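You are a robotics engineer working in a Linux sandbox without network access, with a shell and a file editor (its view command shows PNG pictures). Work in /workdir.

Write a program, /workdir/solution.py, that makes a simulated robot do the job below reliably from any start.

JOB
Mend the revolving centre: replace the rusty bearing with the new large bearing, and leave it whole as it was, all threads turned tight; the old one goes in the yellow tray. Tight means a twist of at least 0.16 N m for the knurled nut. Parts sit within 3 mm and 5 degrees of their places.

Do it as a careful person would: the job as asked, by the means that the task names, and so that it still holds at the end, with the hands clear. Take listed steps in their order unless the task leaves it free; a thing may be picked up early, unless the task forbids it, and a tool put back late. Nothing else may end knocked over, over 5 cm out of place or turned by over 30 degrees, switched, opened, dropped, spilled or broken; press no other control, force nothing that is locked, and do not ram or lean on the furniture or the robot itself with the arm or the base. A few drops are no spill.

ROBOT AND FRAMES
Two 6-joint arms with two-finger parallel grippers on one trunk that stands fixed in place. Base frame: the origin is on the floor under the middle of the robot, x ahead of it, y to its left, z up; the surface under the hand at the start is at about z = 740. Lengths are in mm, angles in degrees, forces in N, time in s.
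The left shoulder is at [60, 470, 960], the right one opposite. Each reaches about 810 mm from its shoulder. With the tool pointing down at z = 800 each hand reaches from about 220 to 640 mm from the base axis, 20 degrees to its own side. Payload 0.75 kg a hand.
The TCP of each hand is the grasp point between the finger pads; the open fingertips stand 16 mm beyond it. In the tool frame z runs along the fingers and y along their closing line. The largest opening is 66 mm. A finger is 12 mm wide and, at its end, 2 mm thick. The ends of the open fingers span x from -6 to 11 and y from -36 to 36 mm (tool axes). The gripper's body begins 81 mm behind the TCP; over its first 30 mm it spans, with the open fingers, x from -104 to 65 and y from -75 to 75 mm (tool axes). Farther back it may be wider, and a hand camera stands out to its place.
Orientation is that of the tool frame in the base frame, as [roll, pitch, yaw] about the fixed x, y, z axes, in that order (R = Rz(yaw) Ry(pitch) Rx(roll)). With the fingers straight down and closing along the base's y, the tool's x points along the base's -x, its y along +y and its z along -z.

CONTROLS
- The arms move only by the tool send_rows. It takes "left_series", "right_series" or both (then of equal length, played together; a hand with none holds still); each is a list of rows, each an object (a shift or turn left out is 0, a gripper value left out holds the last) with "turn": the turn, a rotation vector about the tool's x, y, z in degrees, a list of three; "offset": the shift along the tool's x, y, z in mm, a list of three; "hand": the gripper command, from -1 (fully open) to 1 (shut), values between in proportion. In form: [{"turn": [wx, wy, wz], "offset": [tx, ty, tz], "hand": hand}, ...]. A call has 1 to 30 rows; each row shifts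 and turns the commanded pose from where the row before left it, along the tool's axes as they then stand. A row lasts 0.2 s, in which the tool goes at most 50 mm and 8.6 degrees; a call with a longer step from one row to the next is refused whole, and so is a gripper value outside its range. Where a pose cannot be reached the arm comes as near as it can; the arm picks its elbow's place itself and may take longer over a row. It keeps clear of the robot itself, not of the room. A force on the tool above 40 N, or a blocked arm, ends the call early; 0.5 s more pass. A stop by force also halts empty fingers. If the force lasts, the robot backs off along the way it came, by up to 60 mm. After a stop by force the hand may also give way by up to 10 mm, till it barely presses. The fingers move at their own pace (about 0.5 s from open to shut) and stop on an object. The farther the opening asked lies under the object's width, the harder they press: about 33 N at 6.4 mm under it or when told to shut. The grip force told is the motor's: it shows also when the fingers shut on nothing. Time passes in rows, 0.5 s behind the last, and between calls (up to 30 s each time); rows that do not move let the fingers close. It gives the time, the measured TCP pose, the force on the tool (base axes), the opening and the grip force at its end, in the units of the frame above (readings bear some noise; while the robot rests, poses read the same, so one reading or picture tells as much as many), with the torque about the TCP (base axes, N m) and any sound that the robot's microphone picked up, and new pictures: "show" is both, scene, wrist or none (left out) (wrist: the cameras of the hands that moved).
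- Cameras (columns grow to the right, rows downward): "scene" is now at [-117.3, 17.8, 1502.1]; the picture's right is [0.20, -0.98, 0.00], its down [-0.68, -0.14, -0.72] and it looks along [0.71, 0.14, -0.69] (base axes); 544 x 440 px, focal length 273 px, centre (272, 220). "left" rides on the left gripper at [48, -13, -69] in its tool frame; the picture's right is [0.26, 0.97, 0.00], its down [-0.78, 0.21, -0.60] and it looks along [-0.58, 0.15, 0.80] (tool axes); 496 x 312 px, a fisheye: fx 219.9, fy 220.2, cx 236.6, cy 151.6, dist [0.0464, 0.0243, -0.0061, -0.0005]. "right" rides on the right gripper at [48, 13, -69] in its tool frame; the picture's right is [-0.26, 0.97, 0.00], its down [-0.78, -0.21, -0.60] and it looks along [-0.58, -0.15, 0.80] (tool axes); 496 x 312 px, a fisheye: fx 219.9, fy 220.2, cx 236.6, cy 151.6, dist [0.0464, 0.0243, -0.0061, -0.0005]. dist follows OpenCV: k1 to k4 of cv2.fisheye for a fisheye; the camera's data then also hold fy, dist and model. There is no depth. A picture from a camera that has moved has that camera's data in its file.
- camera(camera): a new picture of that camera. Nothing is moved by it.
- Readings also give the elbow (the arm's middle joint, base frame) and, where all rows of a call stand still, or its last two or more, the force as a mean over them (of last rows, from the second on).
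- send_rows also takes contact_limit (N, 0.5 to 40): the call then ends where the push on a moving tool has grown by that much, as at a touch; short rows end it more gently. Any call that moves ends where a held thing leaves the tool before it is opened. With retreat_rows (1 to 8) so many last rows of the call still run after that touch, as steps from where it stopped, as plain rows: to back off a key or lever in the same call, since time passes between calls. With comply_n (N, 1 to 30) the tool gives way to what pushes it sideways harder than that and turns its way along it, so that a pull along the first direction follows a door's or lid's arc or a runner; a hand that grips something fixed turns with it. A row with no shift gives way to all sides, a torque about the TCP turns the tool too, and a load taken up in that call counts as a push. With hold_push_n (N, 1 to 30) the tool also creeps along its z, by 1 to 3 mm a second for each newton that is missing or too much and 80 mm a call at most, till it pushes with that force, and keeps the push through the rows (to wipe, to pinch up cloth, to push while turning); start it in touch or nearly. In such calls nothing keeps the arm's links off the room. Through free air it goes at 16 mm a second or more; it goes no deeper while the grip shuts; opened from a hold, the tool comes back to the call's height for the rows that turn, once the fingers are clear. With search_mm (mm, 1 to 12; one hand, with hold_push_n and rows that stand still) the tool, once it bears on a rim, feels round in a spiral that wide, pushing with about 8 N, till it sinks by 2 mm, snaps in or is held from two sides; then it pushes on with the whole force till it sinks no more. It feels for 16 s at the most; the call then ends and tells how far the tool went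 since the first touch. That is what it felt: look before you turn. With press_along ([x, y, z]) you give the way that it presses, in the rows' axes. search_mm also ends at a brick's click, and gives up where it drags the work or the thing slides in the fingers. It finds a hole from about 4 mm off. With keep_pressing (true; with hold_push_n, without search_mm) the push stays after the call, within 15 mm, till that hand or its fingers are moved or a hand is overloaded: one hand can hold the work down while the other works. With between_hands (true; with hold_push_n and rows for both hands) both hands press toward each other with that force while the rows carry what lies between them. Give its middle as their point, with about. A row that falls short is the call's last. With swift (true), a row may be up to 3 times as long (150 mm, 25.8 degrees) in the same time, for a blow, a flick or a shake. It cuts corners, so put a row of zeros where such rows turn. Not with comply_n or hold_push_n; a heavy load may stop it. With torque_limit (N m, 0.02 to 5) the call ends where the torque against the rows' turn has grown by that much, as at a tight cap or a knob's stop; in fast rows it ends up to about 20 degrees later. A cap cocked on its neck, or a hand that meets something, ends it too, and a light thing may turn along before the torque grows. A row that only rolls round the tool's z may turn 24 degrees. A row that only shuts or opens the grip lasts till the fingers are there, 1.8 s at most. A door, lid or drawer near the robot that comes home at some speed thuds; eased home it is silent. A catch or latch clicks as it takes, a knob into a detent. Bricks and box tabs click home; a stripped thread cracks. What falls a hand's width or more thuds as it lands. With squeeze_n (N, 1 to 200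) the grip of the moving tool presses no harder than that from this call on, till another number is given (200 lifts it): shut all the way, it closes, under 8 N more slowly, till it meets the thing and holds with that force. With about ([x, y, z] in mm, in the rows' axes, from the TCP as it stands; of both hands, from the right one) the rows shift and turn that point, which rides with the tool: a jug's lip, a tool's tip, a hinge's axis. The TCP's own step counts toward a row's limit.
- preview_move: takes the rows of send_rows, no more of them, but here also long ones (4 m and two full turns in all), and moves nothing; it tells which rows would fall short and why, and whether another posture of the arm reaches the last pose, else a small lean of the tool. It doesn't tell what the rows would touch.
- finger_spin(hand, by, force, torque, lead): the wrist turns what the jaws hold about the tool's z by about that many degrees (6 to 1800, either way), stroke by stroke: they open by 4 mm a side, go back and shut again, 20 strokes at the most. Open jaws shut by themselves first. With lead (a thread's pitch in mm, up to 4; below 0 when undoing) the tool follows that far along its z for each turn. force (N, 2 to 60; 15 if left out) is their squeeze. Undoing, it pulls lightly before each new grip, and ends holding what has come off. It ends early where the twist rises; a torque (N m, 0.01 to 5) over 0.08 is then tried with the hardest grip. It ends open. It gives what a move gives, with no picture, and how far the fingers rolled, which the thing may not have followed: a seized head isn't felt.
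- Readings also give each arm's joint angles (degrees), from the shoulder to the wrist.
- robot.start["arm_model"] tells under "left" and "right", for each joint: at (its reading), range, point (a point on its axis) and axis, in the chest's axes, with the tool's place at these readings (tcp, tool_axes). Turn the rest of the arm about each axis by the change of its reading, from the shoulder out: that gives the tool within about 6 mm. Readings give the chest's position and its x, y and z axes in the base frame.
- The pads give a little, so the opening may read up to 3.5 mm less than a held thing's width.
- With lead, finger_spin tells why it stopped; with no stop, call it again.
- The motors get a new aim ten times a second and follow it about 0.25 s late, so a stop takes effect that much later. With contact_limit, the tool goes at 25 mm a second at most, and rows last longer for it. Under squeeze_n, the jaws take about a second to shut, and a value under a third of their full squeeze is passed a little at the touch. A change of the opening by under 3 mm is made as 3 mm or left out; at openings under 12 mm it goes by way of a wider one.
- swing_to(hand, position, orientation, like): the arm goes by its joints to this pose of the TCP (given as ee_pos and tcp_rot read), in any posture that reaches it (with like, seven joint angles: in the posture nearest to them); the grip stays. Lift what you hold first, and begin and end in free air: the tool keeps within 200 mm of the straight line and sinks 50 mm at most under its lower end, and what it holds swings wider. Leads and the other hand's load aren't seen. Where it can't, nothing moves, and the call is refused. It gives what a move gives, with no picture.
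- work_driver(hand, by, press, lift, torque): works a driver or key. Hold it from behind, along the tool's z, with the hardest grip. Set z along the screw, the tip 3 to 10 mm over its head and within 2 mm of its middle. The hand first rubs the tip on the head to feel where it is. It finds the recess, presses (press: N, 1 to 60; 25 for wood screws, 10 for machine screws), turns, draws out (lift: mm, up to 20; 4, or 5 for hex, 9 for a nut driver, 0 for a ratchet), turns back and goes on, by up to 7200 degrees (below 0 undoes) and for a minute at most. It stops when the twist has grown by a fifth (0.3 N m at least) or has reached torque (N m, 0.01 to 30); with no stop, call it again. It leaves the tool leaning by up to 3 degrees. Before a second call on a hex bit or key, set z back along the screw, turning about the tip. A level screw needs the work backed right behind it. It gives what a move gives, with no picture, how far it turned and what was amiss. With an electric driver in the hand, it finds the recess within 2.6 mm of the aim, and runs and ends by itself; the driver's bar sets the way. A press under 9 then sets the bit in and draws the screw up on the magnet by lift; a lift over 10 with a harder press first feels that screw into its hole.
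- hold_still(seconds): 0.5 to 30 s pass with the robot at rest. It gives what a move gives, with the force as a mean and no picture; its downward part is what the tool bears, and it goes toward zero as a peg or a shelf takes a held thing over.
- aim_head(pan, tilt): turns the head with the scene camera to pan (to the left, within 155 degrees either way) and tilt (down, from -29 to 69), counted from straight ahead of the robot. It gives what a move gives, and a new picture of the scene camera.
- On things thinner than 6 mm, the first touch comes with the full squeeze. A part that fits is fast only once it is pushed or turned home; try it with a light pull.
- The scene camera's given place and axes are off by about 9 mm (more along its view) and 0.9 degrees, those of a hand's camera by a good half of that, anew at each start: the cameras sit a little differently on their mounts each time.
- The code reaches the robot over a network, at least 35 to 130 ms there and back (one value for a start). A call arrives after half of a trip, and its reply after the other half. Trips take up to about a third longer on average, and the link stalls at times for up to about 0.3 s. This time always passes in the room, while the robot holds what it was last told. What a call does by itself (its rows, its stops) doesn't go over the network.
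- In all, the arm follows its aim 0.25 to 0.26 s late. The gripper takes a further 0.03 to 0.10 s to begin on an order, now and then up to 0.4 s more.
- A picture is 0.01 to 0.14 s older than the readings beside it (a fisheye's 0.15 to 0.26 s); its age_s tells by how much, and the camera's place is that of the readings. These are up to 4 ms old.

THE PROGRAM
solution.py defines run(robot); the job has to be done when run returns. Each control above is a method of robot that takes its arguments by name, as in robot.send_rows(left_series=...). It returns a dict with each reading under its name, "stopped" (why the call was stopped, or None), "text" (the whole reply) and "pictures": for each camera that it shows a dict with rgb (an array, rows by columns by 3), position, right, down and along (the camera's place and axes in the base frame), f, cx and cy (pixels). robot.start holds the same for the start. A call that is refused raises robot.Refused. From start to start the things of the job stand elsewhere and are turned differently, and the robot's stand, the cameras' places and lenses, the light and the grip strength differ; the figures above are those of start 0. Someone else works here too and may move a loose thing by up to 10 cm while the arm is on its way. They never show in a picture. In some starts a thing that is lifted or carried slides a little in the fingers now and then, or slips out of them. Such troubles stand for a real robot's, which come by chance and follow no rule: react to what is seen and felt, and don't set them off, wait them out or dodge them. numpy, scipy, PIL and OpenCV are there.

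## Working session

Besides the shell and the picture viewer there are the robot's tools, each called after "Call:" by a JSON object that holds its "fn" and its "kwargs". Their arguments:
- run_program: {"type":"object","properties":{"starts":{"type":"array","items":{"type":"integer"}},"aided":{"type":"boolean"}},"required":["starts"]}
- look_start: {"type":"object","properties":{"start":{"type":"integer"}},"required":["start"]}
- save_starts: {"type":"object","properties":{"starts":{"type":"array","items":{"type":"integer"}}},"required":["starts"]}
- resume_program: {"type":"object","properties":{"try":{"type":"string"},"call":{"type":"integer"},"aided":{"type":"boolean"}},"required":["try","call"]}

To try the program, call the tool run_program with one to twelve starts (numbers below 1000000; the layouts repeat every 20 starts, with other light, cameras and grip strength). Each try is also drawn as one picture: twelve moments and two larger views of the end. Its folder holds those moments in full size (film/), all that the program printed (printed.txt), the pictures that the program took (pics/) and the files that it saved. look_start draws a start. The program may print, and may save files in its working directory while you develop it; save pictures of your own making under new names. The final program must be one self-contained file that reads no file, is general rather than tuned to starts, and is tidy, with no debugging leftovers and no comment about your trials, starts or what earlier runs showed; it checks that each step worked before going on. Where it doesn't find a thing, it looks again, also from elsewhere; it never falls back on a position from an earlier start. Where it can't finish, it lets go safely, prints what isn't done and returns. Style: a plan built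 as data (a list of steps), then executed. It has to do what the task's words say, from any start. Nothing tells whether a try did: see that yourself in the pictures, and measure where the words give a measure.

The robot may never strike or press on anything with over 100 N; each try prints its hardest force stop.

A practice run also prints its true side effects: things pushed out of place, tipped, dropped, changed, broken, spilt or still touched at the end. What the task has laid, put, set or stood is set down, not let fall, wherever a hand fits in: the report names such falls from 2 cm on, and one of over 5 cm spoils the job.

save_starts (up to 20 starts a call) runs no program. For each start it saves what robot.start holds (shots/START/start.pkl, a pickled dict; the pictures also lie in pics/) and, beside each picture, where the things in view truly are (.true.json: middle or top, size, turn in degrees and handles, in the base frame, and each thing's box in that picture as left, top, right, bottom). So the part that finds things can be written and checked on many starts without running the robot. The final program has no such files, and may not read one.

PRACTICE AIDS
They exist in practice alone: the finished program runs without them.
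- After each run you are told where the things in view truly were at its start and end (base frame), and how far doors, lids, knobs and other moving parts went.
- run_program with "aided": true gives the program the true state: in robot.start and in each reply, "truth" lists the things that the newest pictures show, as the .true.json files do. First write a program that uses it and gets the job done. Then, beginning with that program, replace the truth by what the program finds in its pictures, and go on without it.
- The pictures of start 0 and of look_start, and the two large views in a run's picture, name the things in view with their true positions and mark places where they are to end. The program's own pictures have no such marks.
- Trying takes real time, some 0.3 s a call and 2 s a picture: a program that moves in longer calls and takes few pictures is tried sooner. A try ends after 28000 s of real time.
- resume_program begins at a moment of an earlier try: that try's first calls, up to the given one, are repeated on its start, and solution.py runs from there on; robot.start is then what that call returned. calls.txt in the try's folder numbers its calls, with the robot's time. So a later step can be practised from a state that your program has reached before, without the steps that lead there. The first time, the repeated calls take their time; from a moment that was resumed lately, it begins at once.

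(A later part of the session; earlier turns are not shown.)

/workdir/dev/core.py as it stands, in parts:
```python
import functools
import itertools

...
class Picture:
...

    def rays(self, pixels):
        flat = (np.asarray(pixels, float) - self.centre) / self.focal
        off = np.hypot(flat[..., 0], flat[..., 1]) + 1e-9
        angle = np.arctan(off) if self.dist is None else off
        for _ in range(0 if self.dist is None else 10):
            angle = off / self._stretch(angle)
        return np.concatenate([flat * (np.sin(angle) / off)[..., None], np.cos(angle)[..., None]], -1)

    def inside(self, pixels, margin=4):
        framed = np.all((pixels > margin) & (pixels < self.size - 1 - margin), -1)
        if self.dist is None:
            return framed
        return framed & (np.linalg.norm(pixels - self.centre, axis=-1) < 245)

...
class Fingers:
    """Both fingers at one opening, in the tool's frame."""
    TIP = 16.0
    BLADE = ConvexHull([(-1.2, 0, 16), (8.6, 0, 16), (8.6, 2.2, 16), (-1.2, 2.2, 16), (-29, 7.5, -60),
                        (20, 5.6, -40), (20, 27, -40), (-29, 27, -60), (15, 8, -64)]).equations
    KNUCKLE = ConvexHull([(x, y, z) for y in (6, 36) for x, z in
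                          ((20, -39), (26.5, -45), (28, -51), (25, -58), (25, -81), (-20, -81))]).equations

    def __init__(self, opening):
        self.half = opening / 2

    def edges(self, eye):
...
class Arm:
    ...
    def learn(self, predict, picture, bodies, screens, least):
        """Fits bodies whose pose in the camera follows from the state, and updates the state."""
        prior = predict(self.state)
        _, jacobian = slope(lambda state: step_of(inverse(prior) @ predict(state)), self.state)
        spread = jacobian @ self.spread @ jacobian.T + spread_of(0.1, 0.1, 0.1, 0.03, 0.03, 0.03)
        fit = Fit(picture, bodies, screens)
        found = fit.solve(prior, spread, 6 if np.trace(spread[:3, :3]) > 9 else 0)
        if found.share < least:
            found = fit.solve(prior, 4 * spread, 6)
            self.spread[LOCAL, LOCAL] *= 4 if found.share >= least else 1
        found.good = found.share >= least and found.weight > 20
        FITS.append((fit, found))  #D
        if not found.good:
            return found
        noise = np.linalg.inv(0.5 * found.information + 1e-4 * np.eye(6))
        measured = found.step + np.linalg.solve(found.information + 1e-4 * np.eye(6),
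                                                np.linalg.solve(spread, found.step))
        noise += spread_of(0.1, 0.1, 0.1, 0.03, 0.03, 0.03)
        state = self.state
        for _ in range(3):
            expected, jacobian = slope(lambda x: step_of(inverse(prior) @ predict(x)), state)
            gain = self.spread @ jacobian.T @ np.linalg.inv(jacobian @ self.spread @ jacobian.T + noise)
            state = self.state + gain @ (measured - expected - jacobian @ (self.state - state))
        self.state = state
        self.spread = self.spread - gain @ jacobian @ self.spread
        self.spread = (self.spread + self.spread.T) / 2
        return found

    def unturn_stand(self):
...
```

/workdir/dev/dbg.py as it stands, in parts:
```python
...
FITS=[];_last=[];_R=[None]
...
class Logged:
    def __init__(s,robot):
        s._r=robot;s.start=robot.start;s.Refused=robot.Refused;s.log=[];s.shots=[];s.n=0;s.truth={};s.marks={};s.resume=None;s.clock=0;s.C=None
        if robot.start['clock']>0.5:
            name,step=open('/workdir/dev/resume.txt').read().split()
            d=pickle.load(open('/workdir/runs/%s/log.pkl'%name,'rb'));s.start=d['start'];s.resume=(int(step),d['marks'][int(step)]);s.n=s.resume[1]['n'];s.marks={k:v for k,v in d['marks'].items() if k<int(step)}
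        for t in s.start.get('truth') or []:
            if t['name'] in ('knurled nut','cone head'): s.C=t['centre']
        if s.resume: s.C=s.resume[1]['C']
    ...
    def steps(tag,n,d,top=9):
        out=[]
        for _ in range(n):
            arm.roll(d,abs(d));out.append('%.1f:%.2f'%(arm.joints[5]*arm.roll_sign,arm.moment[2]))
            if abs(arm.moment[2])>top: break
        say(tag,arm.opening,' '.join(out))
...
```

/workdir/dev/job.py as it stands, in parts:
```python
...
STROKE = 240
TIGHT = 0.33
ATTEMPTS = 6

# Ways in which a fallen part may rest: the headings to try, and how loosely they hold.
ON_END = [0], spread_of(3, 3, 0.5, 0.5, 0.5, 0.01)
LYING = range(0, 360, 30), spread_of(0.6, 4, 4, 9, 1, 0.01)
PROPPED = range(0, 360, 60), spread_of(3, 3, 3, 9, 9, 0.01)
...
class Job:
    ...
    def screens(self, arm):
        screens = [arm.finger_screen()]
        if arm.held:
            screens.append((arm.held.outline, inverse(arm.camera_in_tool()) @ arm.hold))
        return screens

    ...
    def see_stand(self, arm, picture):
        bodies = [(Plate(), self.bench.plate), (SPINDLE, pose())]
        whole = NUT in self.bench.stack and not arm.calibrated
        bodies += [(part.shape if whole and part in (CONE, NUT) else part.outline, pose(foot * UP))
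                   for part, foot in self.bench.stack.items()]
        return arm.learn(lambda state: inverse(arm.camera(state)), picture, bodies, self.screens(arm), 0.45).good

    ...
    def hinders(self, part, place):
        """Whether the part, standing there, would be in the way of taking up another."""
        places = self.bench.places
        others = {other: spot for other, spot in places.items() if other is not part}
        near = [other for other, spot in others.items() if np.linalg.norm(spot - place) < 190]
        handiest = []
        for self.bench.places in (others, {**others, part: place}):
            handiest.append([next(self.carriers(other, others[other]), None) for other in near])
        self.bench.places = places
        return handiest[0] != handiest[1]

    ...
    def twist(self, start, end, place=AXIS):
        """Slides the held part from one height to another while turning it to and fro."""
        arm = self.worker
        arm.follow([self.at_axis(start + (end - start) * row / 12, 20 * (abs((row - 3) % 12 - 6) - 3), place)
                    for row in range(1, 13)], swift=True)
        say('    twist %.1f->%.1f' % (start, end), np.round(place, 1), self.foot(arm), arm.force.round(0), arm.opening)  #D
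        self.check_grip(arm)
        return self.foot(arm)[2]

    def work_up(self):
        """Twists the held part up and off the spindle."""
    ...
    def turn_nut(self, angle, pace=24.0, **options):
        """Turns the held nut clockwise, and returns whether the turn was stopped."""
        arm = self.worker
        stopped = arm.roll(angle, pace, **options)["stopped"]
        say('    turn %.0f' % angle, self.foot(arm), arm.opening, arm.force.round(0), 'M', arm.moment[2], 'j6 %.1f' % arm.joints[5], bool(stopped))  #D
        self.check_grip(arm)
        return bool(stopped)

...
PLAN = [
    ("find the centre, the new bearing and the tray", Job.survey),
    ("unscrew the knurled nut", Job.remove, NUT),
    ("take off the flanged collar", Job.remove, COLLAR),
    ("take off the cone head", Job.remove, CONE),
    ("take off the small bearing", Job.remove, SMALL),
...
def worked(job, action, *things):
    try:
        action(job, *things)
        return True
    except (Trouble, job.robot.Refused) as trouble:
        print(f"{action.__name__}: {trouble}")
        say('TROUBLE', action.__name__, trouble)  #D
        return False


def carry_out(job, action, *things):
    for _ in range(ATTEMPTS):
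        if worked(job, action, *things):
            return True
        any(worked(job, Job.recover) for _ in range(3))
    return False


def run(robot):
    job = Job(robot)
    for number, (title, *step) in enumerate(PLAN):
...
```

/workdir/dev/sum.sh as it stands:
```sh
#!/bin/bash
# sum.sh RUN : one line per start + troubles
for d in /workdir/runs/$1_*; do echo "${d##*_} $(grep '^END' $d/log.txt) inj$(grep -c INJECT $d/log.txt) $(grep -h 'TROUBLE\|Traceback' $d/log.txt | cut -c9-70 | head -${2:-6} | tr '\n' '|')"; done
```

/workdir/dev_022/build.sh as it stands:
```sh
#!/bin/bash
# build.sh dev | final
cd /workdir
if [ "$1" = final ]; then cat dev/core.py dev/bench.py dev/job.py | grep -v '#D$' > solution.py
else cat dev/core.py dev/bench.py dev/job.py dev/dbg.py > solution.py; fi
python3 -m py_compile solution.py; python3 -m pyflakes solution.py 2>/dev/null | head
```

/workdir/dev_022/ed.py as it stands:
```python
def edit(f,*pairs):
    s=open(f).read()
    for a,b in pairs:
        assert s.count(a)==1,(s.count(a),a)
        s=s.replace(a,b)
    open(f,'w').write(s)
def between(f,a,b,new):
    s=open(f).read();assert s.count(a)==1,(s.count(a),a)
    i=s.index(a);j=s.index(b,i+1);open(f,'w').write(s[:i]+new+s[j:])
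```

```bash
cd /workdir && python3 - <<'E'
import sys;sys.path.insert(0,'/workdir/dev')
from ed import *
C,B,J='/workdir/dev/core.py','/workdir/dev/bench.py','/workdir/dev/job.py'
between(C,'    def rays(self, pixels):','    def inside(self','')
edit(C,('''    """Both fingers at one opening, in the tool's frame."""
    TIP = 16.0
''','''    """Both fingers at one opening, in the tool's frame."""
'''),
('import functools\n','''"""Mends a revolving centre: takes it apart, swaps the rusty bearing for the new one and builds it up again.

The head's camera gives a rough layout. Edge models of the stand, the fingers and the parts, fitted to the
hands' pictures, give the fine places and calibrate each arm. PLAN, at the end, lists the steps.
Lengths are in mm, angles in degrees, forces in N and twists in N m.
"""

import functools
'''),
('''        """Fits bodies whose pose in the camera follows from the state, and updates the state."""''',
 '''        """Fits bodies whose pose in the camera follows from the state; if they are seen, updates the state."""'''),
('''        found.good = found.share >= least and found.weight > 20
        FITS.append((fit, found))  #D
        if not found.good:
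            return found
''','''        FITS.append((fit, found))  #D
        if found.share < least or found.weight <= 20:
            return False
'''),
('''        self.spread = (self.spread + self.spread.T) / 2
        return found
''','''        self.spread = (self.spread + self.spread.T) / 2
        return True
'''))
edit(J,('bodies, self.screens(arm), 0.45).good','bodies, self.screens(arm), 0.45)'),
('''TIGHT = 0.33
ATTEMPTS = 6
''','''ATTEMPTS = 6

# Twists as the wrist reads them, with about 0.1 N m of its own friction: a tight nut, and one that is at its stop.
TIGHT, AT_STOP = 0.31, 0.44
'''),
('''        arm = self.worker
        while arm.joints[5] * arm.roll_sign < STROKE / 2 + 30:
            self.turn_nut(5, 5)
            if abs(arm.moment[2]) > TIGHT:
                return True
''','''        arm = self.worker
        twists = []
        while arm.joints[5] * arm.roll_sign < STROKE / 2 + 30:
            self.turn_nut(4, 4)
            twists.append(abs(arm.moment[2]))
            if twists[-1] > AT_STOP or sum(twist > TIGHT for twist in twists) == 4:
                return True
'''),
('''        for self.bench.places in (others, {**others, part: place}):
            handiest''','''        for layout in (others, {**others, part: place}):
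            self.bench.places = layout
            handiest'''),
('''    except (Trouble, job.robot.Refused) as trouble:''','''    except (Trouble, job.robot.Refused, np.linalg.LinAlgError) as trouble:'''),
('''def carry_out(job, action, *things):
    for _ in range(ATTEMPTS):
        if worked(job, action, *things):
            return True
        any(worked(job, Job.recover) for _ in range(3))
    return False
''','''def carry_out(job, action, *things):
    """Tries a step till it has worked, and leaves the hands empty after each try that has not."""
    for _ in range(ATTEMPTS):
        if worked(job, action, *things):
            return True
        for _ in range(3):
            if worked(job, Job.recover):
                break
    return False
'''))
E
ls dev/plan.txt dev/faults.txt 2>&1; bash dev/build.sh dev && python3 dev/mock.py 20 29 | cut -c1-100
```

```text
ls: cannot access 'dev/plan.txt': No such file or directory
ls: cannot access 'dev/faults.txt': No such file or directory
20 t856 cpu9 elbow24 j5 32 knu>l[-104   72] fla>l[-56 120] con>l[-136   -8] sma>l[-152  120] bra>l[-
29 t833 cpu13 elbow24 j5 31 knu>r[ -98 -104] fla>r[ -34 -136] con>r[  46 -136] sma>r[ -82 -184] bra>
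```

Call:
{"fn": "run_program", "kwargs": {"starts": [131,140,141,142,143,144,145,146,147,148,150,151], "aided": true}}

```text
start 131: the program ran to its end; ended at 1071 s after 572 calls; force stops 0; side effects: none; picture: runs/033_start131/film.png
truly, at the start (base frame, mm): large bearing middle [444.0, -50.0, 745.0], turned 169.0 degrees; cone head middle [430.0, 40.0, 829.0], turned -90.0 degrees; flanged collar middle [430.0, 40.0, 852.0], turned -90.0 degrees; knurled nut middle [430.0, 40.0, 871.0], turned -90.0 degrees; scrap tray top [554.0, -212.0, 744.0], turned -119.0 degrees; yellow tray middle [554.0, -212.0, 752.0], turned -119.0 degrees; leaflet middle [645.0, 128.0, 873.0], turned -94.0 degrees
truly, at the end (base frame, mm): cone head middle [430.0, 40.0, 830.0], turned -89.0 degrees; flanged collar middle [430.0, 40.0, 853.0], turned -90.0 degrees; knurled nut middle [430.0, 40.0, 871.0], turned 24.0 degrees; rusty bearing middle [558.0, -210.0, 749.0], turned -137.0 degrees; scrap tray top [555.0, -212.0, 744.0], turned -119.0 degrees; yellow tray middle [555.0, -212.0, 752.0], turned -119.0 degrees

start 140: the program ran to its end; ended at 1180 s after 625 calls; force stops 0; side effects: none; picture: runs/033_start140/film.png
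truly, at the start (base frame, mm): large bearing middle [541.0, 14.0, 745.0], turned 93.0 degrees; cone head middle [530.0, 140.0, 829.0], turned -90.0 degrees; knurled nut middle [530.0, 140.0, 871.0], turned -90.0 degrees; scrap tray top [451.0, -113.0, 744.0], turned -55.0 degrees; yellow tray middle [451.0, -113.0, 752.0], turned -55.0 degrees
truly, at the end (base frame, mm): cone head middle [530.0, 140.0, 830.0], turned -91.0 degrees; flanged collar middle [530.0, 140.0, 853.0], turned -90.0 degrees; knurled nut middle [530.0, 140.0, 871.0], turned 21.0 degrees; rusty bearing middle [452.0, -110.0, 749.0], turned -128.0 degrees; scrap tray top [452.0, -112.0, 744.0], turned -55.0 degrees

start 141: the program ran to its end; ended at 570 s after 301 calls; force stops 0; side effects: rusty bearing was dropped, not set down; picture: runs/033_start141/film.png
truly, at the start (base frame, mm): large bearing middle [531.0, 57.0, 745.0], turned 49.0 degrees; cone head middle [480.0, 140.0, 829.0], turned -90.0 degrees; knurled nut middle [480.0, 140.0, 871.0], turned -90.0 degrees; scrap tray top [386.0, 19.0, 744.0], turned -157.0 degrees; yellow tray middle [386.0, 19.0, 752.0], turned -157.0 degrees
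truly, at the end (base frame, mm): 
discard: the rusty bearing has left the fingers
discard: no hand gets at the rusty bearing
discard: no hand gets at the rusty bearing
discard: no hand gets at the rusty bearing
discard: no hand gets at the rusty bearing
discard: no hand gets at the rusty bearing
not done: put the rusty bearing in the tray; fit the new large bearing; put back the brass spacer; put back the small bearing; put back the cone head; put back the flanged collar; screw the knurled nut tight

start 142: the program ran to its end; ended at 1077 s after 570 calls; force stops 0; side effects: none; picture: runs/033_start142/film.png
truly, at the start (base frame, mm): large bearing middle [568.0, 31.0, 745.0], turned -21.0 degrees; cone head middle [480.0, 90.0, 829.0], turned -90.0 degrees; knurled nut middle [480.0, 90.0, 871.0], turned -90.0 degrees; scrap tray top [342.0, 26.0, 744.0], turned -27.0 degrees; yellow tray middle [342.0, 26.0, 752.0], turned -27.0 degrees
truly, at the end (base frame, mm): cone head middle [480.0, 90.0, 830.0], turned -90.0 degrees; flanged collar middle [480.0, 90.0, 853.0], turned -90.0 degrees; knurled nut middle [480.0, 90.0, 871.0], turned 153.0 degrees; rusty bearing middle [344.0, 25.0, 749.0], turned -121.0 degrees; scrap tray top [342.0, 26.0, 744.0], turned -27.0 degrees
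discard: the rusty bearing has left the fingers

start 143: the program ran to its end; ended at 1022 s after 553 calls; force stops 0; side effects: none; picture: runs/033_start143/film.png
truly, at the start (base frame, mm): large bearing middle [481.0, 33.0, 745.0], turned -147.0 degrees; cone head middle [480.0, 140.0, 829.0], turned -90.0 degrees; flanged collar middle [480.0, 140.0, 852.0], turned -90.0 degrees; knurled nut middle [480.0, 140.0, 871.0], turned -90.0 degrees; scrap tray top [328.0, -17.0, 744.0], turned 9.0 degrees; yellow tray middle [328.0, -17.0, 752.0], turned 9.0 degrees; leaflet middle [704.0, 113.0, 873.0], turned -106.0 degrees
truly, at the end (base frame, mm): cone head middle [480.0, 140.0, 830.0], turned -95.0 degrees; flanged collar middle [480.0, 140.0, 853.0], turned -90.0 degrees; knurled nut middle [480.0, 140.0, 871.0], turned -137.0 degrees; rusty bearing middle [330.0, -17.0, 749.0], turned -116.0 degrees; scrap tray top [328.0, -17.0, 744.0], turned 9.0 degrees

start 144: the program ran to its end; ended at 1040 s after 555 calls; force stops 0; side effects: none; picture: runs/033_start144/film.png
truly, at the start (base frame, mm): large bearing middle [364.0, 157.0, 745.0], turned -43.0 degrees; cone head middle [430.0, 140.0, 829.0], turned -90.0 degrees; flanged collar middle [430.0, 140.0, 852.0], turned -90.0 degrees; knurled nut middle [430.0, 140.0, 871.0], turned -90.0 degrees; scrap tray top [374.0, -47.0, 744.0], turned -109.0 degrees; yellow tray middle [374.0, -47.0, 752.0], turned -109.0 degrees
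truly, at the end (base frame, mm): cone head middle [430.0, 140.0, 830.0], turned -90.0 degrees; flanged collar middle [430.0, 140.0, 853.0], turned -90.0 degrees; knurled nut middle [430.0, 140.0, 871.0], turned 92.0 degrees; rusty bearing middle [376.0, -43.0, 749.0], turned -125.0 degrees; scrap tray top [374.0, -47.0, 744.0], turned -109.0 degrees

start 145: the program ran to its end; ended at 1141 s after 618 calls; force stops 0; side effects: none; picture: runs/033_start145/film.png
truly, at the start (base frame, mm): large bearing middle [542.0, 16.0, 745.0], turned 157.0 degrees; cone head middle [480.0, 90.0, 829.0], turned -90.0 degrees; knurled nut middle [480.0, 90.0, 871.0], turned -90.0 degrees; scrap tray top [333.0, -101.0, 744.0], turned 20.0 degrees; yellow tray middle [333.0, -101.0, 752.0], turned 20.0 degrees; leaflet middle [697.0, 0.0, 873.0], turned -90.0 degrees
truly, at the end (base frame, mm): 
mount: the cone head has left the fingers
fasten: the knurled nut has left the fingers

start 146: the program ran to its end; ended at 1096 s after 582 calls; force stops 0; side effects: none; picture: runs/033_start146/film.png
truly, at the start (base frame, mm): large bearing middle [373.0, 86.0, 745.0], turned -1.0 degrees; cone head middle [480.0, 90.0, 829.0], turned -90.0 degrees; flanged collar middle [480.0, 90.0, 852.0], turned -90.0 degrees; knurled nut middle [480.0, 90.0, 871.0], turned -90.0 degrees; scrap tray top [494.0, -94.0, 744.0], turned -102.0 degrees; yellow tray middle [494.0, -94.0, 752.0], turned -102.0 degrees
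truly, at the end (base frame, mm): cone head middle [480.0, 90.0, 830.0], turned -89.0 degrees; flanged collar middle [480.0, 90.0, 853.0], turned -90.0 degrees; knurled nut middle [480.0, 90.0, 871.0], turned 137.0 degrees; rusty bearing middle [496.0, -88.0, 749.0], turned -130.0 degrees; scrap tray top [492.0, -89.0, 744.0], turned -102.0 degrees

start 147: the program ran to its end; ended at 1058 s after 550 calls; force stops 0; side effects: none; picture: runs/033_start147/film.png
truly, at the start (base frame, mm): large bearing middle [392.0, 117.0, 745.0], turned -49.0 degrees; cone head middle [480.0, 90.0, 829.0], turned -90.0 degrees; knurled nut middle [480.0, 90.0, 871.0], turned -90.0 degrees; scrap tray top [367.0, -184.0, 744.0], turned -119.0 degrees; leaflet middle [675.0, 174.0, 873.0], turned -81.0 degrees; yellow tray middle [367.0, -184.0, 752.0], turned -119.0 degrees
truly, at the end (base frame, mm): cone head middle [480.0, 90.0, 830.0], turned -90.0 degrees; flanged collar middle [480.0, 90.0, 853.0], turned -93.0 degrees; knurled nut middle [480.0, 90.0, 871.0], turned 150.0 degrees; rusty bearing middle [369.0, -181.0, 749.0], turned -126.0 degrees; scrap tray top [367.0, -184.0, 744.0], turned -119.0 degrees; yellow tray middle [367.0, -184.0, 752.0], turned -119.0 degrees

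start 148: the program ran to its end; ended at 1001 s after 547 calls; force stops 0; side effects: none; picture: runs/033_start148/film.png
truly, at the start (base frame, mm): large bearing middle [438.0, 102.0, 745.0], turned -23.0 degrees; cone head middle [430.0, 190.0, 829.0], turned -90.0 degrees; flanged collar middle [430.0, 190.0, 852.0], turned -90.0 degrees; knurled nut middle [430.0, 190.0, 871.0], turned -90.0 degrees; scrap tray top [409.0, -144.0, 744.0], turned -55.0 degrees; yellow tray middle [409.0, -144.0, 752.0], turned -55.0 degrees
truly, at the end (base frame, mm): cone head middle [430.0, 190.0, 830.0], turned -91.0 degrees; flanged collar middle [430.0, 190.0, 853.0], turned -90.0 degrees; knurled nut middle [430.0, 190.0, 871.0], turned 31.0 degrees; rusty bearing middle [412.0, -140.0, 749.0], turned -142.0 degrees; scrap tray top [409.0, -144.0, 744.0], turned -55.0 degrees; yellow tray middle [409.0, -144.0, 752.0], turned -55.0 degrees

start 150: the program ran to its end; ended at 1070 s after 600 calls; force stops 0; side effects: none; picture: runs/033_start150/film.png
truly, at the start (base frame, mm): large bearing middle [400.0, 28.0, 745.0], turned -73.0 degrees; cone head middle [430.0, 140.0, 829.0], turned -90.0 degrees; flanged collar middle [430.0, 140.0, 852.0], turned -90.0 degrees; knurled nut middle [430.0, 140.0, 871.0], turned -90.0 degrees; scrap tray top [445.0, -140.0, 744.0], turned -68.0 degrees; yellow tray middle [445.0, -140.0, 752.0], turned -68.0 degrees; leaflet middle [643.0, 29.0, 873.0], turned -89.0 degrees
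truly, at the end (base frame, mm): cone head middle [430.0, 140.0, 830.0], turned -93.0 degrees; flanged collar middle [430.0, 140.0, 853.0], turned -90.0 degrees; knurled nut middle [430.0, 140.0, 871.0], turned 136.0 degrees; rusty bearing middle [450.0, -135.0, 749.0], turned -141.0 degrees; scrap tray top [446.0, -140.0, 744.0], turned -68.0 degrees; yellow tray middle [446.0, -140.0, 752.0], turned -68.0 degrees
discard: the rusty bearing has left the fingers
mount: the small bearing has left the fingers
mount: the cone head has left the fingers

start 151: the program ran to its end; ended at 1314 s after 682 calls; force stops 0; side effects: none; picture: runs/033_start151/film.png
truly, at the start (base frame, mm): large bearing middle [444.0, -50.0, 745.0], turned 169.0 degrees; cone head middle [430.0, 40.0, 829.0], turned -90.0 degrees; flanged collar middle [430.0, 40.0, 852.0], turned -90.0 degrees; knurled nut middle [430.0, 40.0, 871.0], turned -90.0 degrees; scrap tray top [554.0, -212.0, 744.0], turned -119.0 degrees; leaflet middle [645.0, 128.0, 873.0], turned -94.0 degrees; yellow tray middle [554.0, -212.0, 752.0], turned -119.0 degrees
truly, at the end (base frame, mm): cone head middle [430.0, 40.0, 830.0], turned -90.0 degrees; flanged collar middle [430.0, 40.0, 853.0], turned -88.0 degrees; knurled nut middle [430.0, 40.0, 871.0], turned 9.0 degrees; rusty bearing middle [557.0, -209.0, 749.0], turned -138.0 degrees; scrap tray top [556.0, -212.0, 744.0], turned -119.0 degrees; yellow tray middle [556.0, -212.0, 752.0], turned -119.0 degrees
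remove: the small bearing has left the fingers
recover: the small bearing is no longer where it was
```

```bash
cd /workdir; ls dev/plan.txt dev/faults.txt 2>&1; bash dev/sum.sh 033; echo; awk '/STEP 6/{f=1} f' runs/033_start141/log.txt | cut -c1-190 | head -70
```

```text
ls: cannot access 'dev/plan.txt': No such file or directory
ls: cannot access 'dev/faults.txt': No such file or directory
start131 END t1070 inj0 
start140 END t1180 inj0 
start141 END t570 inj0 discard the rusty bearing has left the fingers|discard no hand gets at the rusty bearing|discard no hand gets at the rusty bearing|discard no hand gets at the rusty bearing|discard no hand gets at the rusty bearing|discard no hand gets at the rusty bearing|
start142 END t1077 inj0 discard the rusty bearing has left the fingers|
start143 END t1022 inj0 
start144 END t1040 inj0 
start145 END t1141 inj0 mount the cone head has left the fingers|fasten the knurled nut has left the fingers|
start146 END t1096 inj0 
start147 END t1058 inj0 
start148 END t1001 inj0 
start150 END t1070 inj0 discard the rusty bearing has left the fingers|mount the small bearing has left the fingers|mount the cone head has left the fingers|
start151 END t1314 inj0 remove the small bearing has left the fingers|recover the small bearing is no longer where it was|

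STEP 6 put the rusty bearing in the tray call 198 t358 cpu15 [-0.  -1.3 -0.4  0.1 -0.3  0.1]
   v28 call 201 t364
  tray [ -90.9 -122.2] [ -97.4 -121.2]
   v29 call 205 t368
    on spindle rusty bearing 0.70 0.21 [-0.1  0.2 67.1] [ 0.  0. 68.] t0
    settle [-0.3 -0.3  0.9] 1
  grasp rusty bearing 33.4 [ 1.7  0.  16.3]
    twist 68.0->82.0 [0. 0.] [-1.  -0.1 78.8] [ 1.  0. -2.] 33.4
    twist 82.0->92.8 [0. 0.] [-0.9 -0.6 89.8] [ 1. -0. -1.] 33.4
    twist 92.8->103.8 [0. 0.] [ -1.1  -0.1 101.3] [ 2. -2. -0.] 33.4
    twist 103.8->115.3 [0. 0.] [ -0.5  -0.2 113.7] [ 1. -1. -0.] 33.4
    twist 115.3->127.7 [0. 0.] [ -0.4  -1.  124.8] [ 3. -2. -1.] 33.4
    SOUND ['heard: thud']
    STOP stopped in row 9 (left hand): the held thing left the tool; the commanded pose is now the measured one [ 4. -5.  1.]
    GRIP rusty bearing 0.0 [ -53.1 -121.2  163.5]
TROUBLE discard the rusty bearing has left the fingers
   v30 call 222 t406
    scan large bearing 0.39 0.84 [ 53.2 -82.8   0. ] [ 51. -83.   0.] t0
    changes (array([-182.,    8.]), 1.49, True) (array([-114.,   24.]), 1.83, True) (array([-82.,  88.]), 2.19, True) (array([-70., 184.]), 1.2, False) (array([-42., 220.]), 1.66, True) (arr
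    search rusty bearing [ 178. -184.] None
   v31 call 229 t423
    scan rusty bearing 0.33 0.80 [ 187.1 -176.5   -0.2] None
   v32 call 232 t431
    scan rusty bearing 0.31 0.71 [ 186.1 -178.    -0.3] None
    anyhow rusty bearing 0.72 least 0.78 [ 186.2 -178.1   -0.5] t0 None
   v33 call 235 t435
    scan rusty bearing 0.31 0.73 [ 186.6 -177.2   -0.2] None
    anyhow rusty bearing 0.73 least 0.79 [ 186.7 -177.3   -0.3] t0 None
   v34 call 238 t443
    scan rusty bearing 0.29 0.80 [ 187.  -176.7   -0.2] None
   v35 call 241 t451
    scan rusty bearing 0.29 0.70 [ 185.9 -177.9   -0.3] None
    anyhow rusty bearing 0.71 least 0.78 [ 186.  -178.    -0.5] t0 None
TROUBLE discard no hand gets at the rusty bearing
   v36 call 246 t457
    scan rusty bearing 0.31 0.73 [ 186.4 -177.    -0.3] None
    anyhow rusty bearing 0.73 least 0.79 [ 186.6 -177.1   -0.4] t0 None
   v37 call 249 t464
    scan rusty bearing 0.28 0.80 [ 186.9 -176.8   -0.2] None
   v38 call 252 t472
    scan rusty bearing 0.29 0.72 [ 185.9 -177.9   -0.3] None
    anyhow rusty bearing 0.73 least 0.79 [ 186.  -178.    -0.5] t0 None
   v39 call 255 t477
    scan rusty bearing 0.31 0.74 [ 186.8 -177.2   -0.2] None
TROUBLE discard no hand gets at the rusty bearing
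   v40 call 260 t485
    scan rusty bearing 0.29 0.79 [ 187.  -176.6   -0.1] None
   v41 call 263 t493
    scan rusty bearing 0.30 0.72 [ 185.8 -178.1   -0.3] None
    anyhow rusty bearing 0.72 least 0.78 [ 185.9 -178.3   -0.4] t0 None
   v42 call 266 t497
    scan rusty bearing 0.33 0.72 [ 186.7 -176.9   -0.3] None
    anyhow rusty bearing 0.72 least 0.79 [ 186.8 -177.    -0.4] t0 None
   v43 call 269 t505
    scan rusty bearing 0.27 0.80 [ 187.1 -176.9   -0.1] None
TROUBLE discard no hand gets at the rusty bearing
   v44 call 274 t514
    scan rusty bearing 0.29 0.71 [ 186.  -177.9   -0.3] None
    anyhow rusty bearing 0.72 least 0.78 [ 186.  -178.    -0.4] t0 None
   v45 call 277 t519
    scan rusty bearing 0.30 0.75 [ 186.8 -177.2   -0.2] None
   v46 call 280 t525
    scan rusty bearing 0.29 0.79 [ 186.9 -176.5   -0.2] None
   v47 call 283 t533
    scan rusty bearing 0.29 0.71 [ 186.2 -178.1   -0.2] None
    anyhow rusty bearing 0.71 least 0.78 [ 186.3 -178.2   -0.4] t0 None
TROUBLE discard no hand gets at the rusty bearing
   v48 call 288 t539
    scan rusty bearing 0.29 0.74 [ 186.6 -177.2   -0.2] None
   v49 call 291 t545
```

View /workdir/runs/033_start141/film.png

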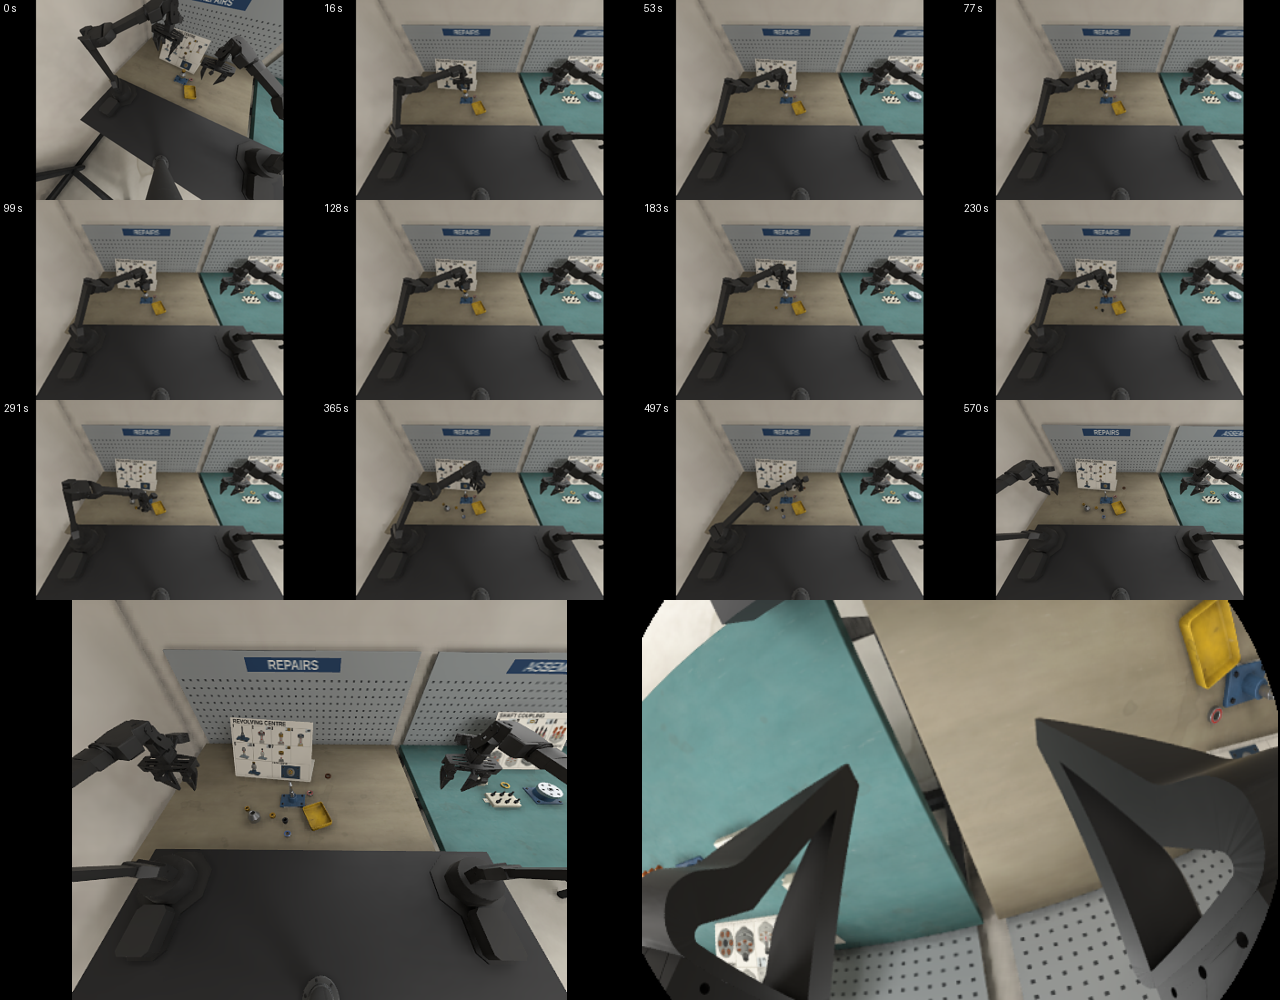

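View /workdir/runs/033_start145/film.png

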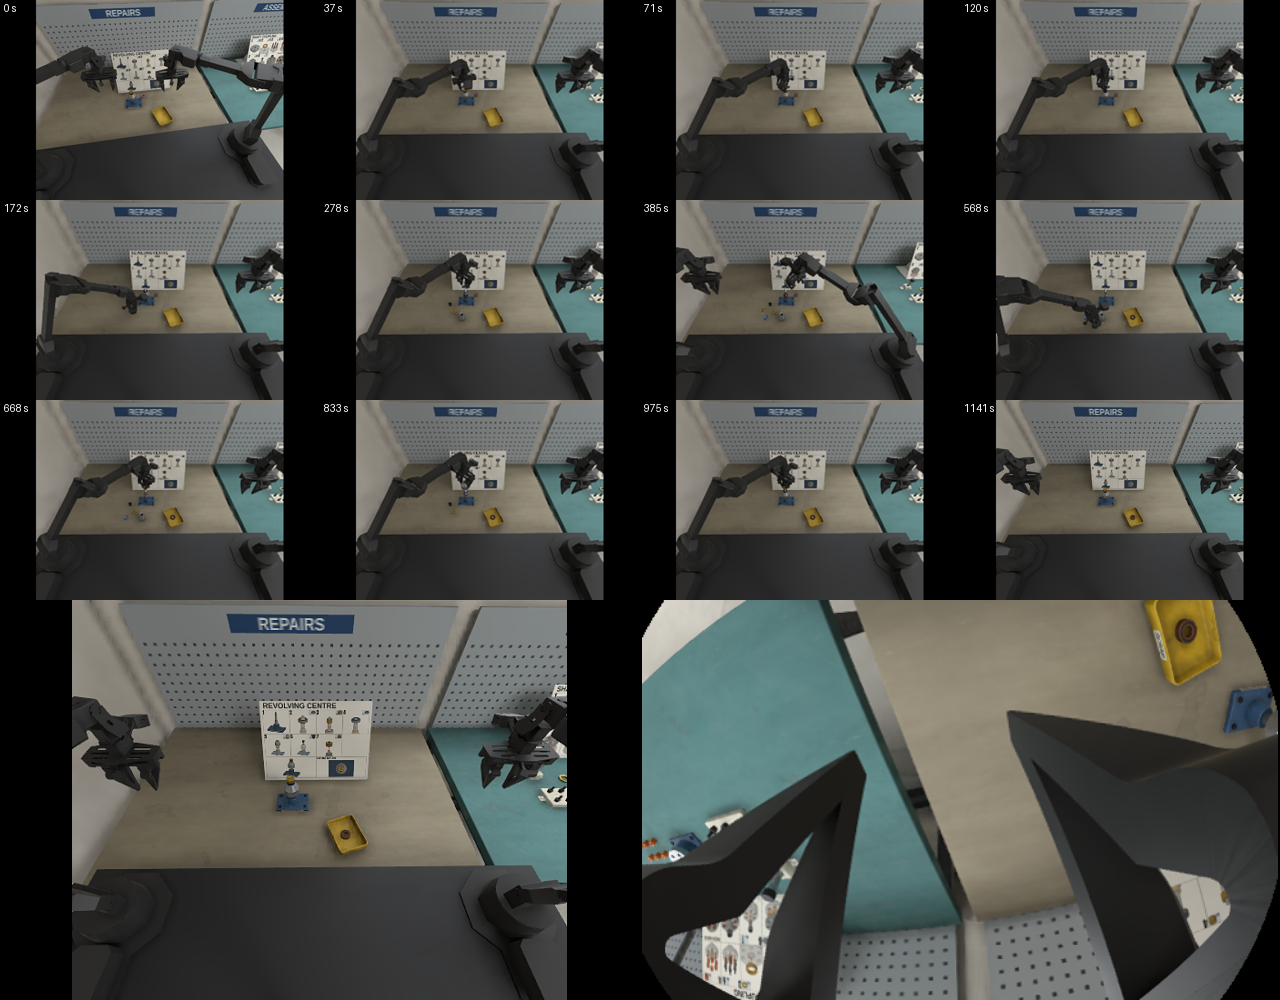

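```bash
cd /workdir; for d in runs/033_*; do echo "${d##*_} $(awk '/STEP 12/{f=1} f' $d/log.txt | grep ' turn ' | tail -6 | sed -E 's/ *turn ([0-9]+) .* M ([-0-9.]+) j6 ([-0-9.]+).*/\1:\2/' | tr '\n' ' ') | $(grep 'on spindle knurled' $d/log.txt | tail -1 | cut -c27-100)"; done; for s in 142 145 150 151; do echo == $s; grep -A14 'GRIP' runs/033_start$s/log.txt | grep -v '^   v\|changes\|settle\|twist' | cut -c1-150 | head -34; done
```

```text
start131 240:0.06 240:-0.28 4:0.32 4:0.35 4:0.35 4:0.51  |  0.89 0.18 [  0.2  -0.1 122.6] [  0.   0. 124.] t0
start140 240:-0.31 4:0.3 4:0.35 4:0.38 4:0.37 4:0.54  |  0.90 0.36 [ -0.1  -0.1 123.3] [  0.   0. 124.] t0
start141  |  0.88 0.12 [ -0.4   0.  122.7] [  0.   0. 124.] t0
start142 240:0.08 240:-0.28 4:0.36 4:0.33 4:0.36 4:0.55  |  0.93 0.13 [  0.2  -0.2 122.6] [  0.   0. 124.] t0
start143 240:0.06 240:-0.23 4:0.32 4:0.33 4:0.35 4:0.52  |  0.94 0.18 [ -0.1  -0.1 122.7] [  0.   0. 124.] t0
start144 240:0.06 240:-0.34 4:0.32 4:0.37 4:0.39 4:0.57  |  0.87 0.12 [  0.3   0.  123. ] [  0.   0. 124.] t0
start145 240:0.1 240:-0.03 4:0.27 4:0.33 4:0.38 4:0.47  |  0.91 0.10 [  0.1  -0.1 122.8] None
start146 240:0.2 240:-0.3 4:0.34 4:0.34 4:0.44 4:0.53  |  0.86 0.12 [  0.2  -0.2 122.8] [  0.   0. 124.] t0
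start147 240:-0.24 4:0.26 4:0.32 4:0.35 4:0.38 4:0.5  |  0.91 0.24 [  0.1  -0.1 122.7] [  0.   0. 124.] t0
start148 240:0.07 240:-0.28 4:0.3 4:0.35 4:0.35 4:0.49  |  0.90 0.17 [ -0.1  -0.  123.2] [  0.   0. 124.] t0
start150 240:0.2 240:-0.31 4:0.34 4:0.35 4:0.43 4:0.55  |  0.91 0.26 [  0.2  -0.1 122.5] [  0.   0. 124.] t0
start151 240:0.09 240:0.22 240:-0.36 4:0.32 4:0.36 4:0.45  |  0.91 0.15 [  0.1  -0.2 123. ] [  0.   0. 124.] t0
== 142
    GRIP rusty bearing 9.2 [ -0.   -0.1 122.8]
TROUBLE discard the rusty bearing has left the fingers
    on spindle rusty bearing 0.67 0.23 [ 0.1  0.4 71.5] [ 0.  0. 73.] t2
  tray [-138.7  -62.5] [-138.4  -62.5]
    on spindle rusty bearing 0.66 0.24 [ 0.1  0.3 71.5] [ 0.  0. 73.] t2
  grasp rusty bearing 33.9 [ 1.4  0.  17.9]
== 145
    GRIP cone head 0.0 [-150.    22.1   84.4]
TROUBLE mount the cone head has left the fingers
    scan knurled nut 0.25 0.84 [-100.5   87.9   -0.1] [-100.   88.    0.] t0
    scan flanged collar 0.17 0.79 [-35.  118.3  -0.1] [-35. 117.   0.] t0
    scan flanged collar 0.29 0.41 [-128.5   28.2    0.1] [-35. 117.   0.] t0
    scan cone head 0.15 0.63 [-138.8   32.4   -0. ] [-139.   33.    0.] t0
    scan cone head 0.27 0.16 [-66.  102.8   0.1] [-139.   33.    0.] t0
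    anyhow cone head 0.63 least 0.69 [-138.8   32.4   -0. ] t0 [-139.   33.    0.] t0
    scan knurled nut 0.27 0.83 [-100.9   87.6   -0.1] [-100.   88.    0.] t0
    scan flanged collar 0.39 0.26 [-47.3 116.4   0.1] [-35. 117.   0.] t0
    scan flanged collar 0.29 0.42 [-129.8   28.7    0.1] [-35. 117.   0.] t0
    scan cone head 0.15 0.63 [-139.1   32.2    0.1] [-139.   33.    0.] t0
    scan cone head 0.37 0.14 [-71.  102.2   0. ] [-139.   33.    0.] t0
--
    GRIP knurled nut 0.0 [-103.7   90.9  146.7]
TROUBLE fasten the knurled nut has left the fingers
    scan knurled nut 0.27 0.78 [-71.9 111.6  -0.2] [-71. 112.   0.] t180
    scan knurled nut 0.28 0.68 [-71.9 112.   -0.1] [-71. 112.   0.] t180
    anyhow knurled nut 0.68 least 0.75 [-71.9 112.   -0.2] t0 [-71. 112.   0.] t180
    scan knurled nut 0.30 0.74 [-71.9 111.9  -0.2] [-71. 112.   0.] t180
    again knurled nut 0.87 [ 0.3 -0.1 -0.2  0.3 -0.1 -0. ] [-71.7 111.6  -0.4] [-71. 112.   0.] t180
  picked knurled nut left lean 0 op 26.8 [ 1.2  0.  18.8]
    held 0.80 [ 0.7  0.2 -0.4 -0.  -0.8 -0. ] truth [  2.  -1. 160.] t179 est [  2.3  -0.7 159.3] hold [-0.7  0.2  1.2]
== 150
    GRIP rusty bearing 0.0 [-140.9 -106.3   19.6]
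TROUBLE discard the rusty bearing has left the fingers
    scan large bearing 0.25 0.78 [ -30.2 -111.9   -1.2] [ -30. -112.    0.] t0
    scan knurled nut 0.31 0.84 [-107.    71.1   -0. ] [-105.   71.    0.] t0
    scan knurled nut 0.43 0.54 [-74.6 185.4   0.9] [-105.   71.    0.] t0
    scan flanged collar 0.21 0.70 [-58.7 118.8   0.8] [-58. 117.   0.] t0
    scan flanged collar 0.27 0.39 [-134.5   21.8   -0.6] [-58. 117.   0.] t0
    scan cone head 0.30 0.68 [-139.3  -10.5   -0.8] [-138.  -11.    0.] t0
    scan cone head 0.29 0.26 [-90.   40.5   1.4] [-138.  -11.    0.] t0
    scan small bearing 0.45 0.70 [  7.4 155.1  -0.5] [  6.  150.   -0.5] t0
    scan brass spacer 0.43 0.06 [ 16.9 229.1   0.7] [-72.  181.   -0.5] t0
    scan rusty bearing 0.15 0.85 [-132.1 -113.8   -0.6] [-131. -114.    0.] t0
    scan flanged collar 0.44 0.25 [38.8 43.5 -2. ] None
--
    GRIP small bearing 0.0 [  4.2 152.5 119.3]
TROUBLE mount the small bearing has left the fingers
    scan cone head 0.44 0.03 [ -3.1 126.7   0. ] [-138.  -11.    0.] t0
    scan small bearing 0.15 0.83 [ 16.6 167.6   0. ] [ 17.  167.   -0.5] t180
    scan flanged collar 0.45 0.68 [ 12.6 167.2   0. ] [-58. 117.   0.] t0
    scan small bearing 0.14 0.80 [ 16.5 167.4  -0.1] [ 17.  167.   -0.5] t180
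    again small bearing 0.74 [ 0.2  0.4  0.3  0.1 -0.6  0. ] [ 16.8 167.7   0.2] [ 17.  167.   -0.5] t180
  picked small bearing left lean 0 op 30.7 [ 1.9  0.  17.2]
    held 0.77 [ 0.2  0.1  0.5  0.  -0.3  0. ] truth [  1.    0.  157.5] t180 est [  0.6   0.2 157.1] hold [-0.1  0.1 -0.3]
--
    GRIP cone head 0.0 [-137.1  -12.5   63.3]
TROUBLE mount the cone head has left the fingers
    scan knurled nut 0.21 0.84 [-105.8   70.9   -0.1] [-105.   71.    0.] t0
    scan flanged collar 0.15 0.74 [-58.2 118.1  -0.1] [-58. 117.   0.] t0
    scan flanged collar 0.35 0.42 [-127.5  -12.7    0.1] [-58. 117.   0.] t0
    scan cone head 0.18 0.63 [-136.7   -7.5    0. ] [-136.   -8.    0.] t0
    scan cone head 0.27 0.16 [-79.8 100.2  -0.1] [-136.   -8.    0.] t0
    anyhow cone head 0.63 least 0.70 [-136.7   -7.5    0. ] t0 [-136.   -8.    0.] t0
    scan knurled nut 0.23 0.84 [-105.9   71.    -0.1] [-105.   71.    0.] t0
    scan flanged collar 0.16 0.74 [-58.2 118.2  -0.1] [-58. 117.   0.] t0
== 151
    GRIP small bearing 0.0 [ 21.   48.  162.6]
TROUBLE remove the small bearing has left the fingers
    scan cone head 0.42 0.10 [-66.7  32.1  -0. ] [-106.  165.    0.] t0
    search small bearing [ 70. -86.] [ 62.  -80.   11.5] t90
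    scan large bearing 0.43 0.85 [ 13.6 -90.6  -0.2] [ 14. -90.   0.] t0
    blob small bearing 0.29 [ 83. -85.]
    anyhow small bearing 0.77 least 0.62 [ 87.9 -86.4  10.8] t44 [ 62.  -80.   11.5] t90
    again small bearing 0.33 [ 1.   1.  -4.6  0.4 -0.6  0. ] [ 85.6 -85.4   6.7] [ 62.  -80.   11.5] t90
TROUBLE recover the small bearing is no longer where it was
STEP 5 take off the brass spacer call 197 t337 cpu9 [-0.  -1.4 -0.4  0.  -0.4  0.1]
```

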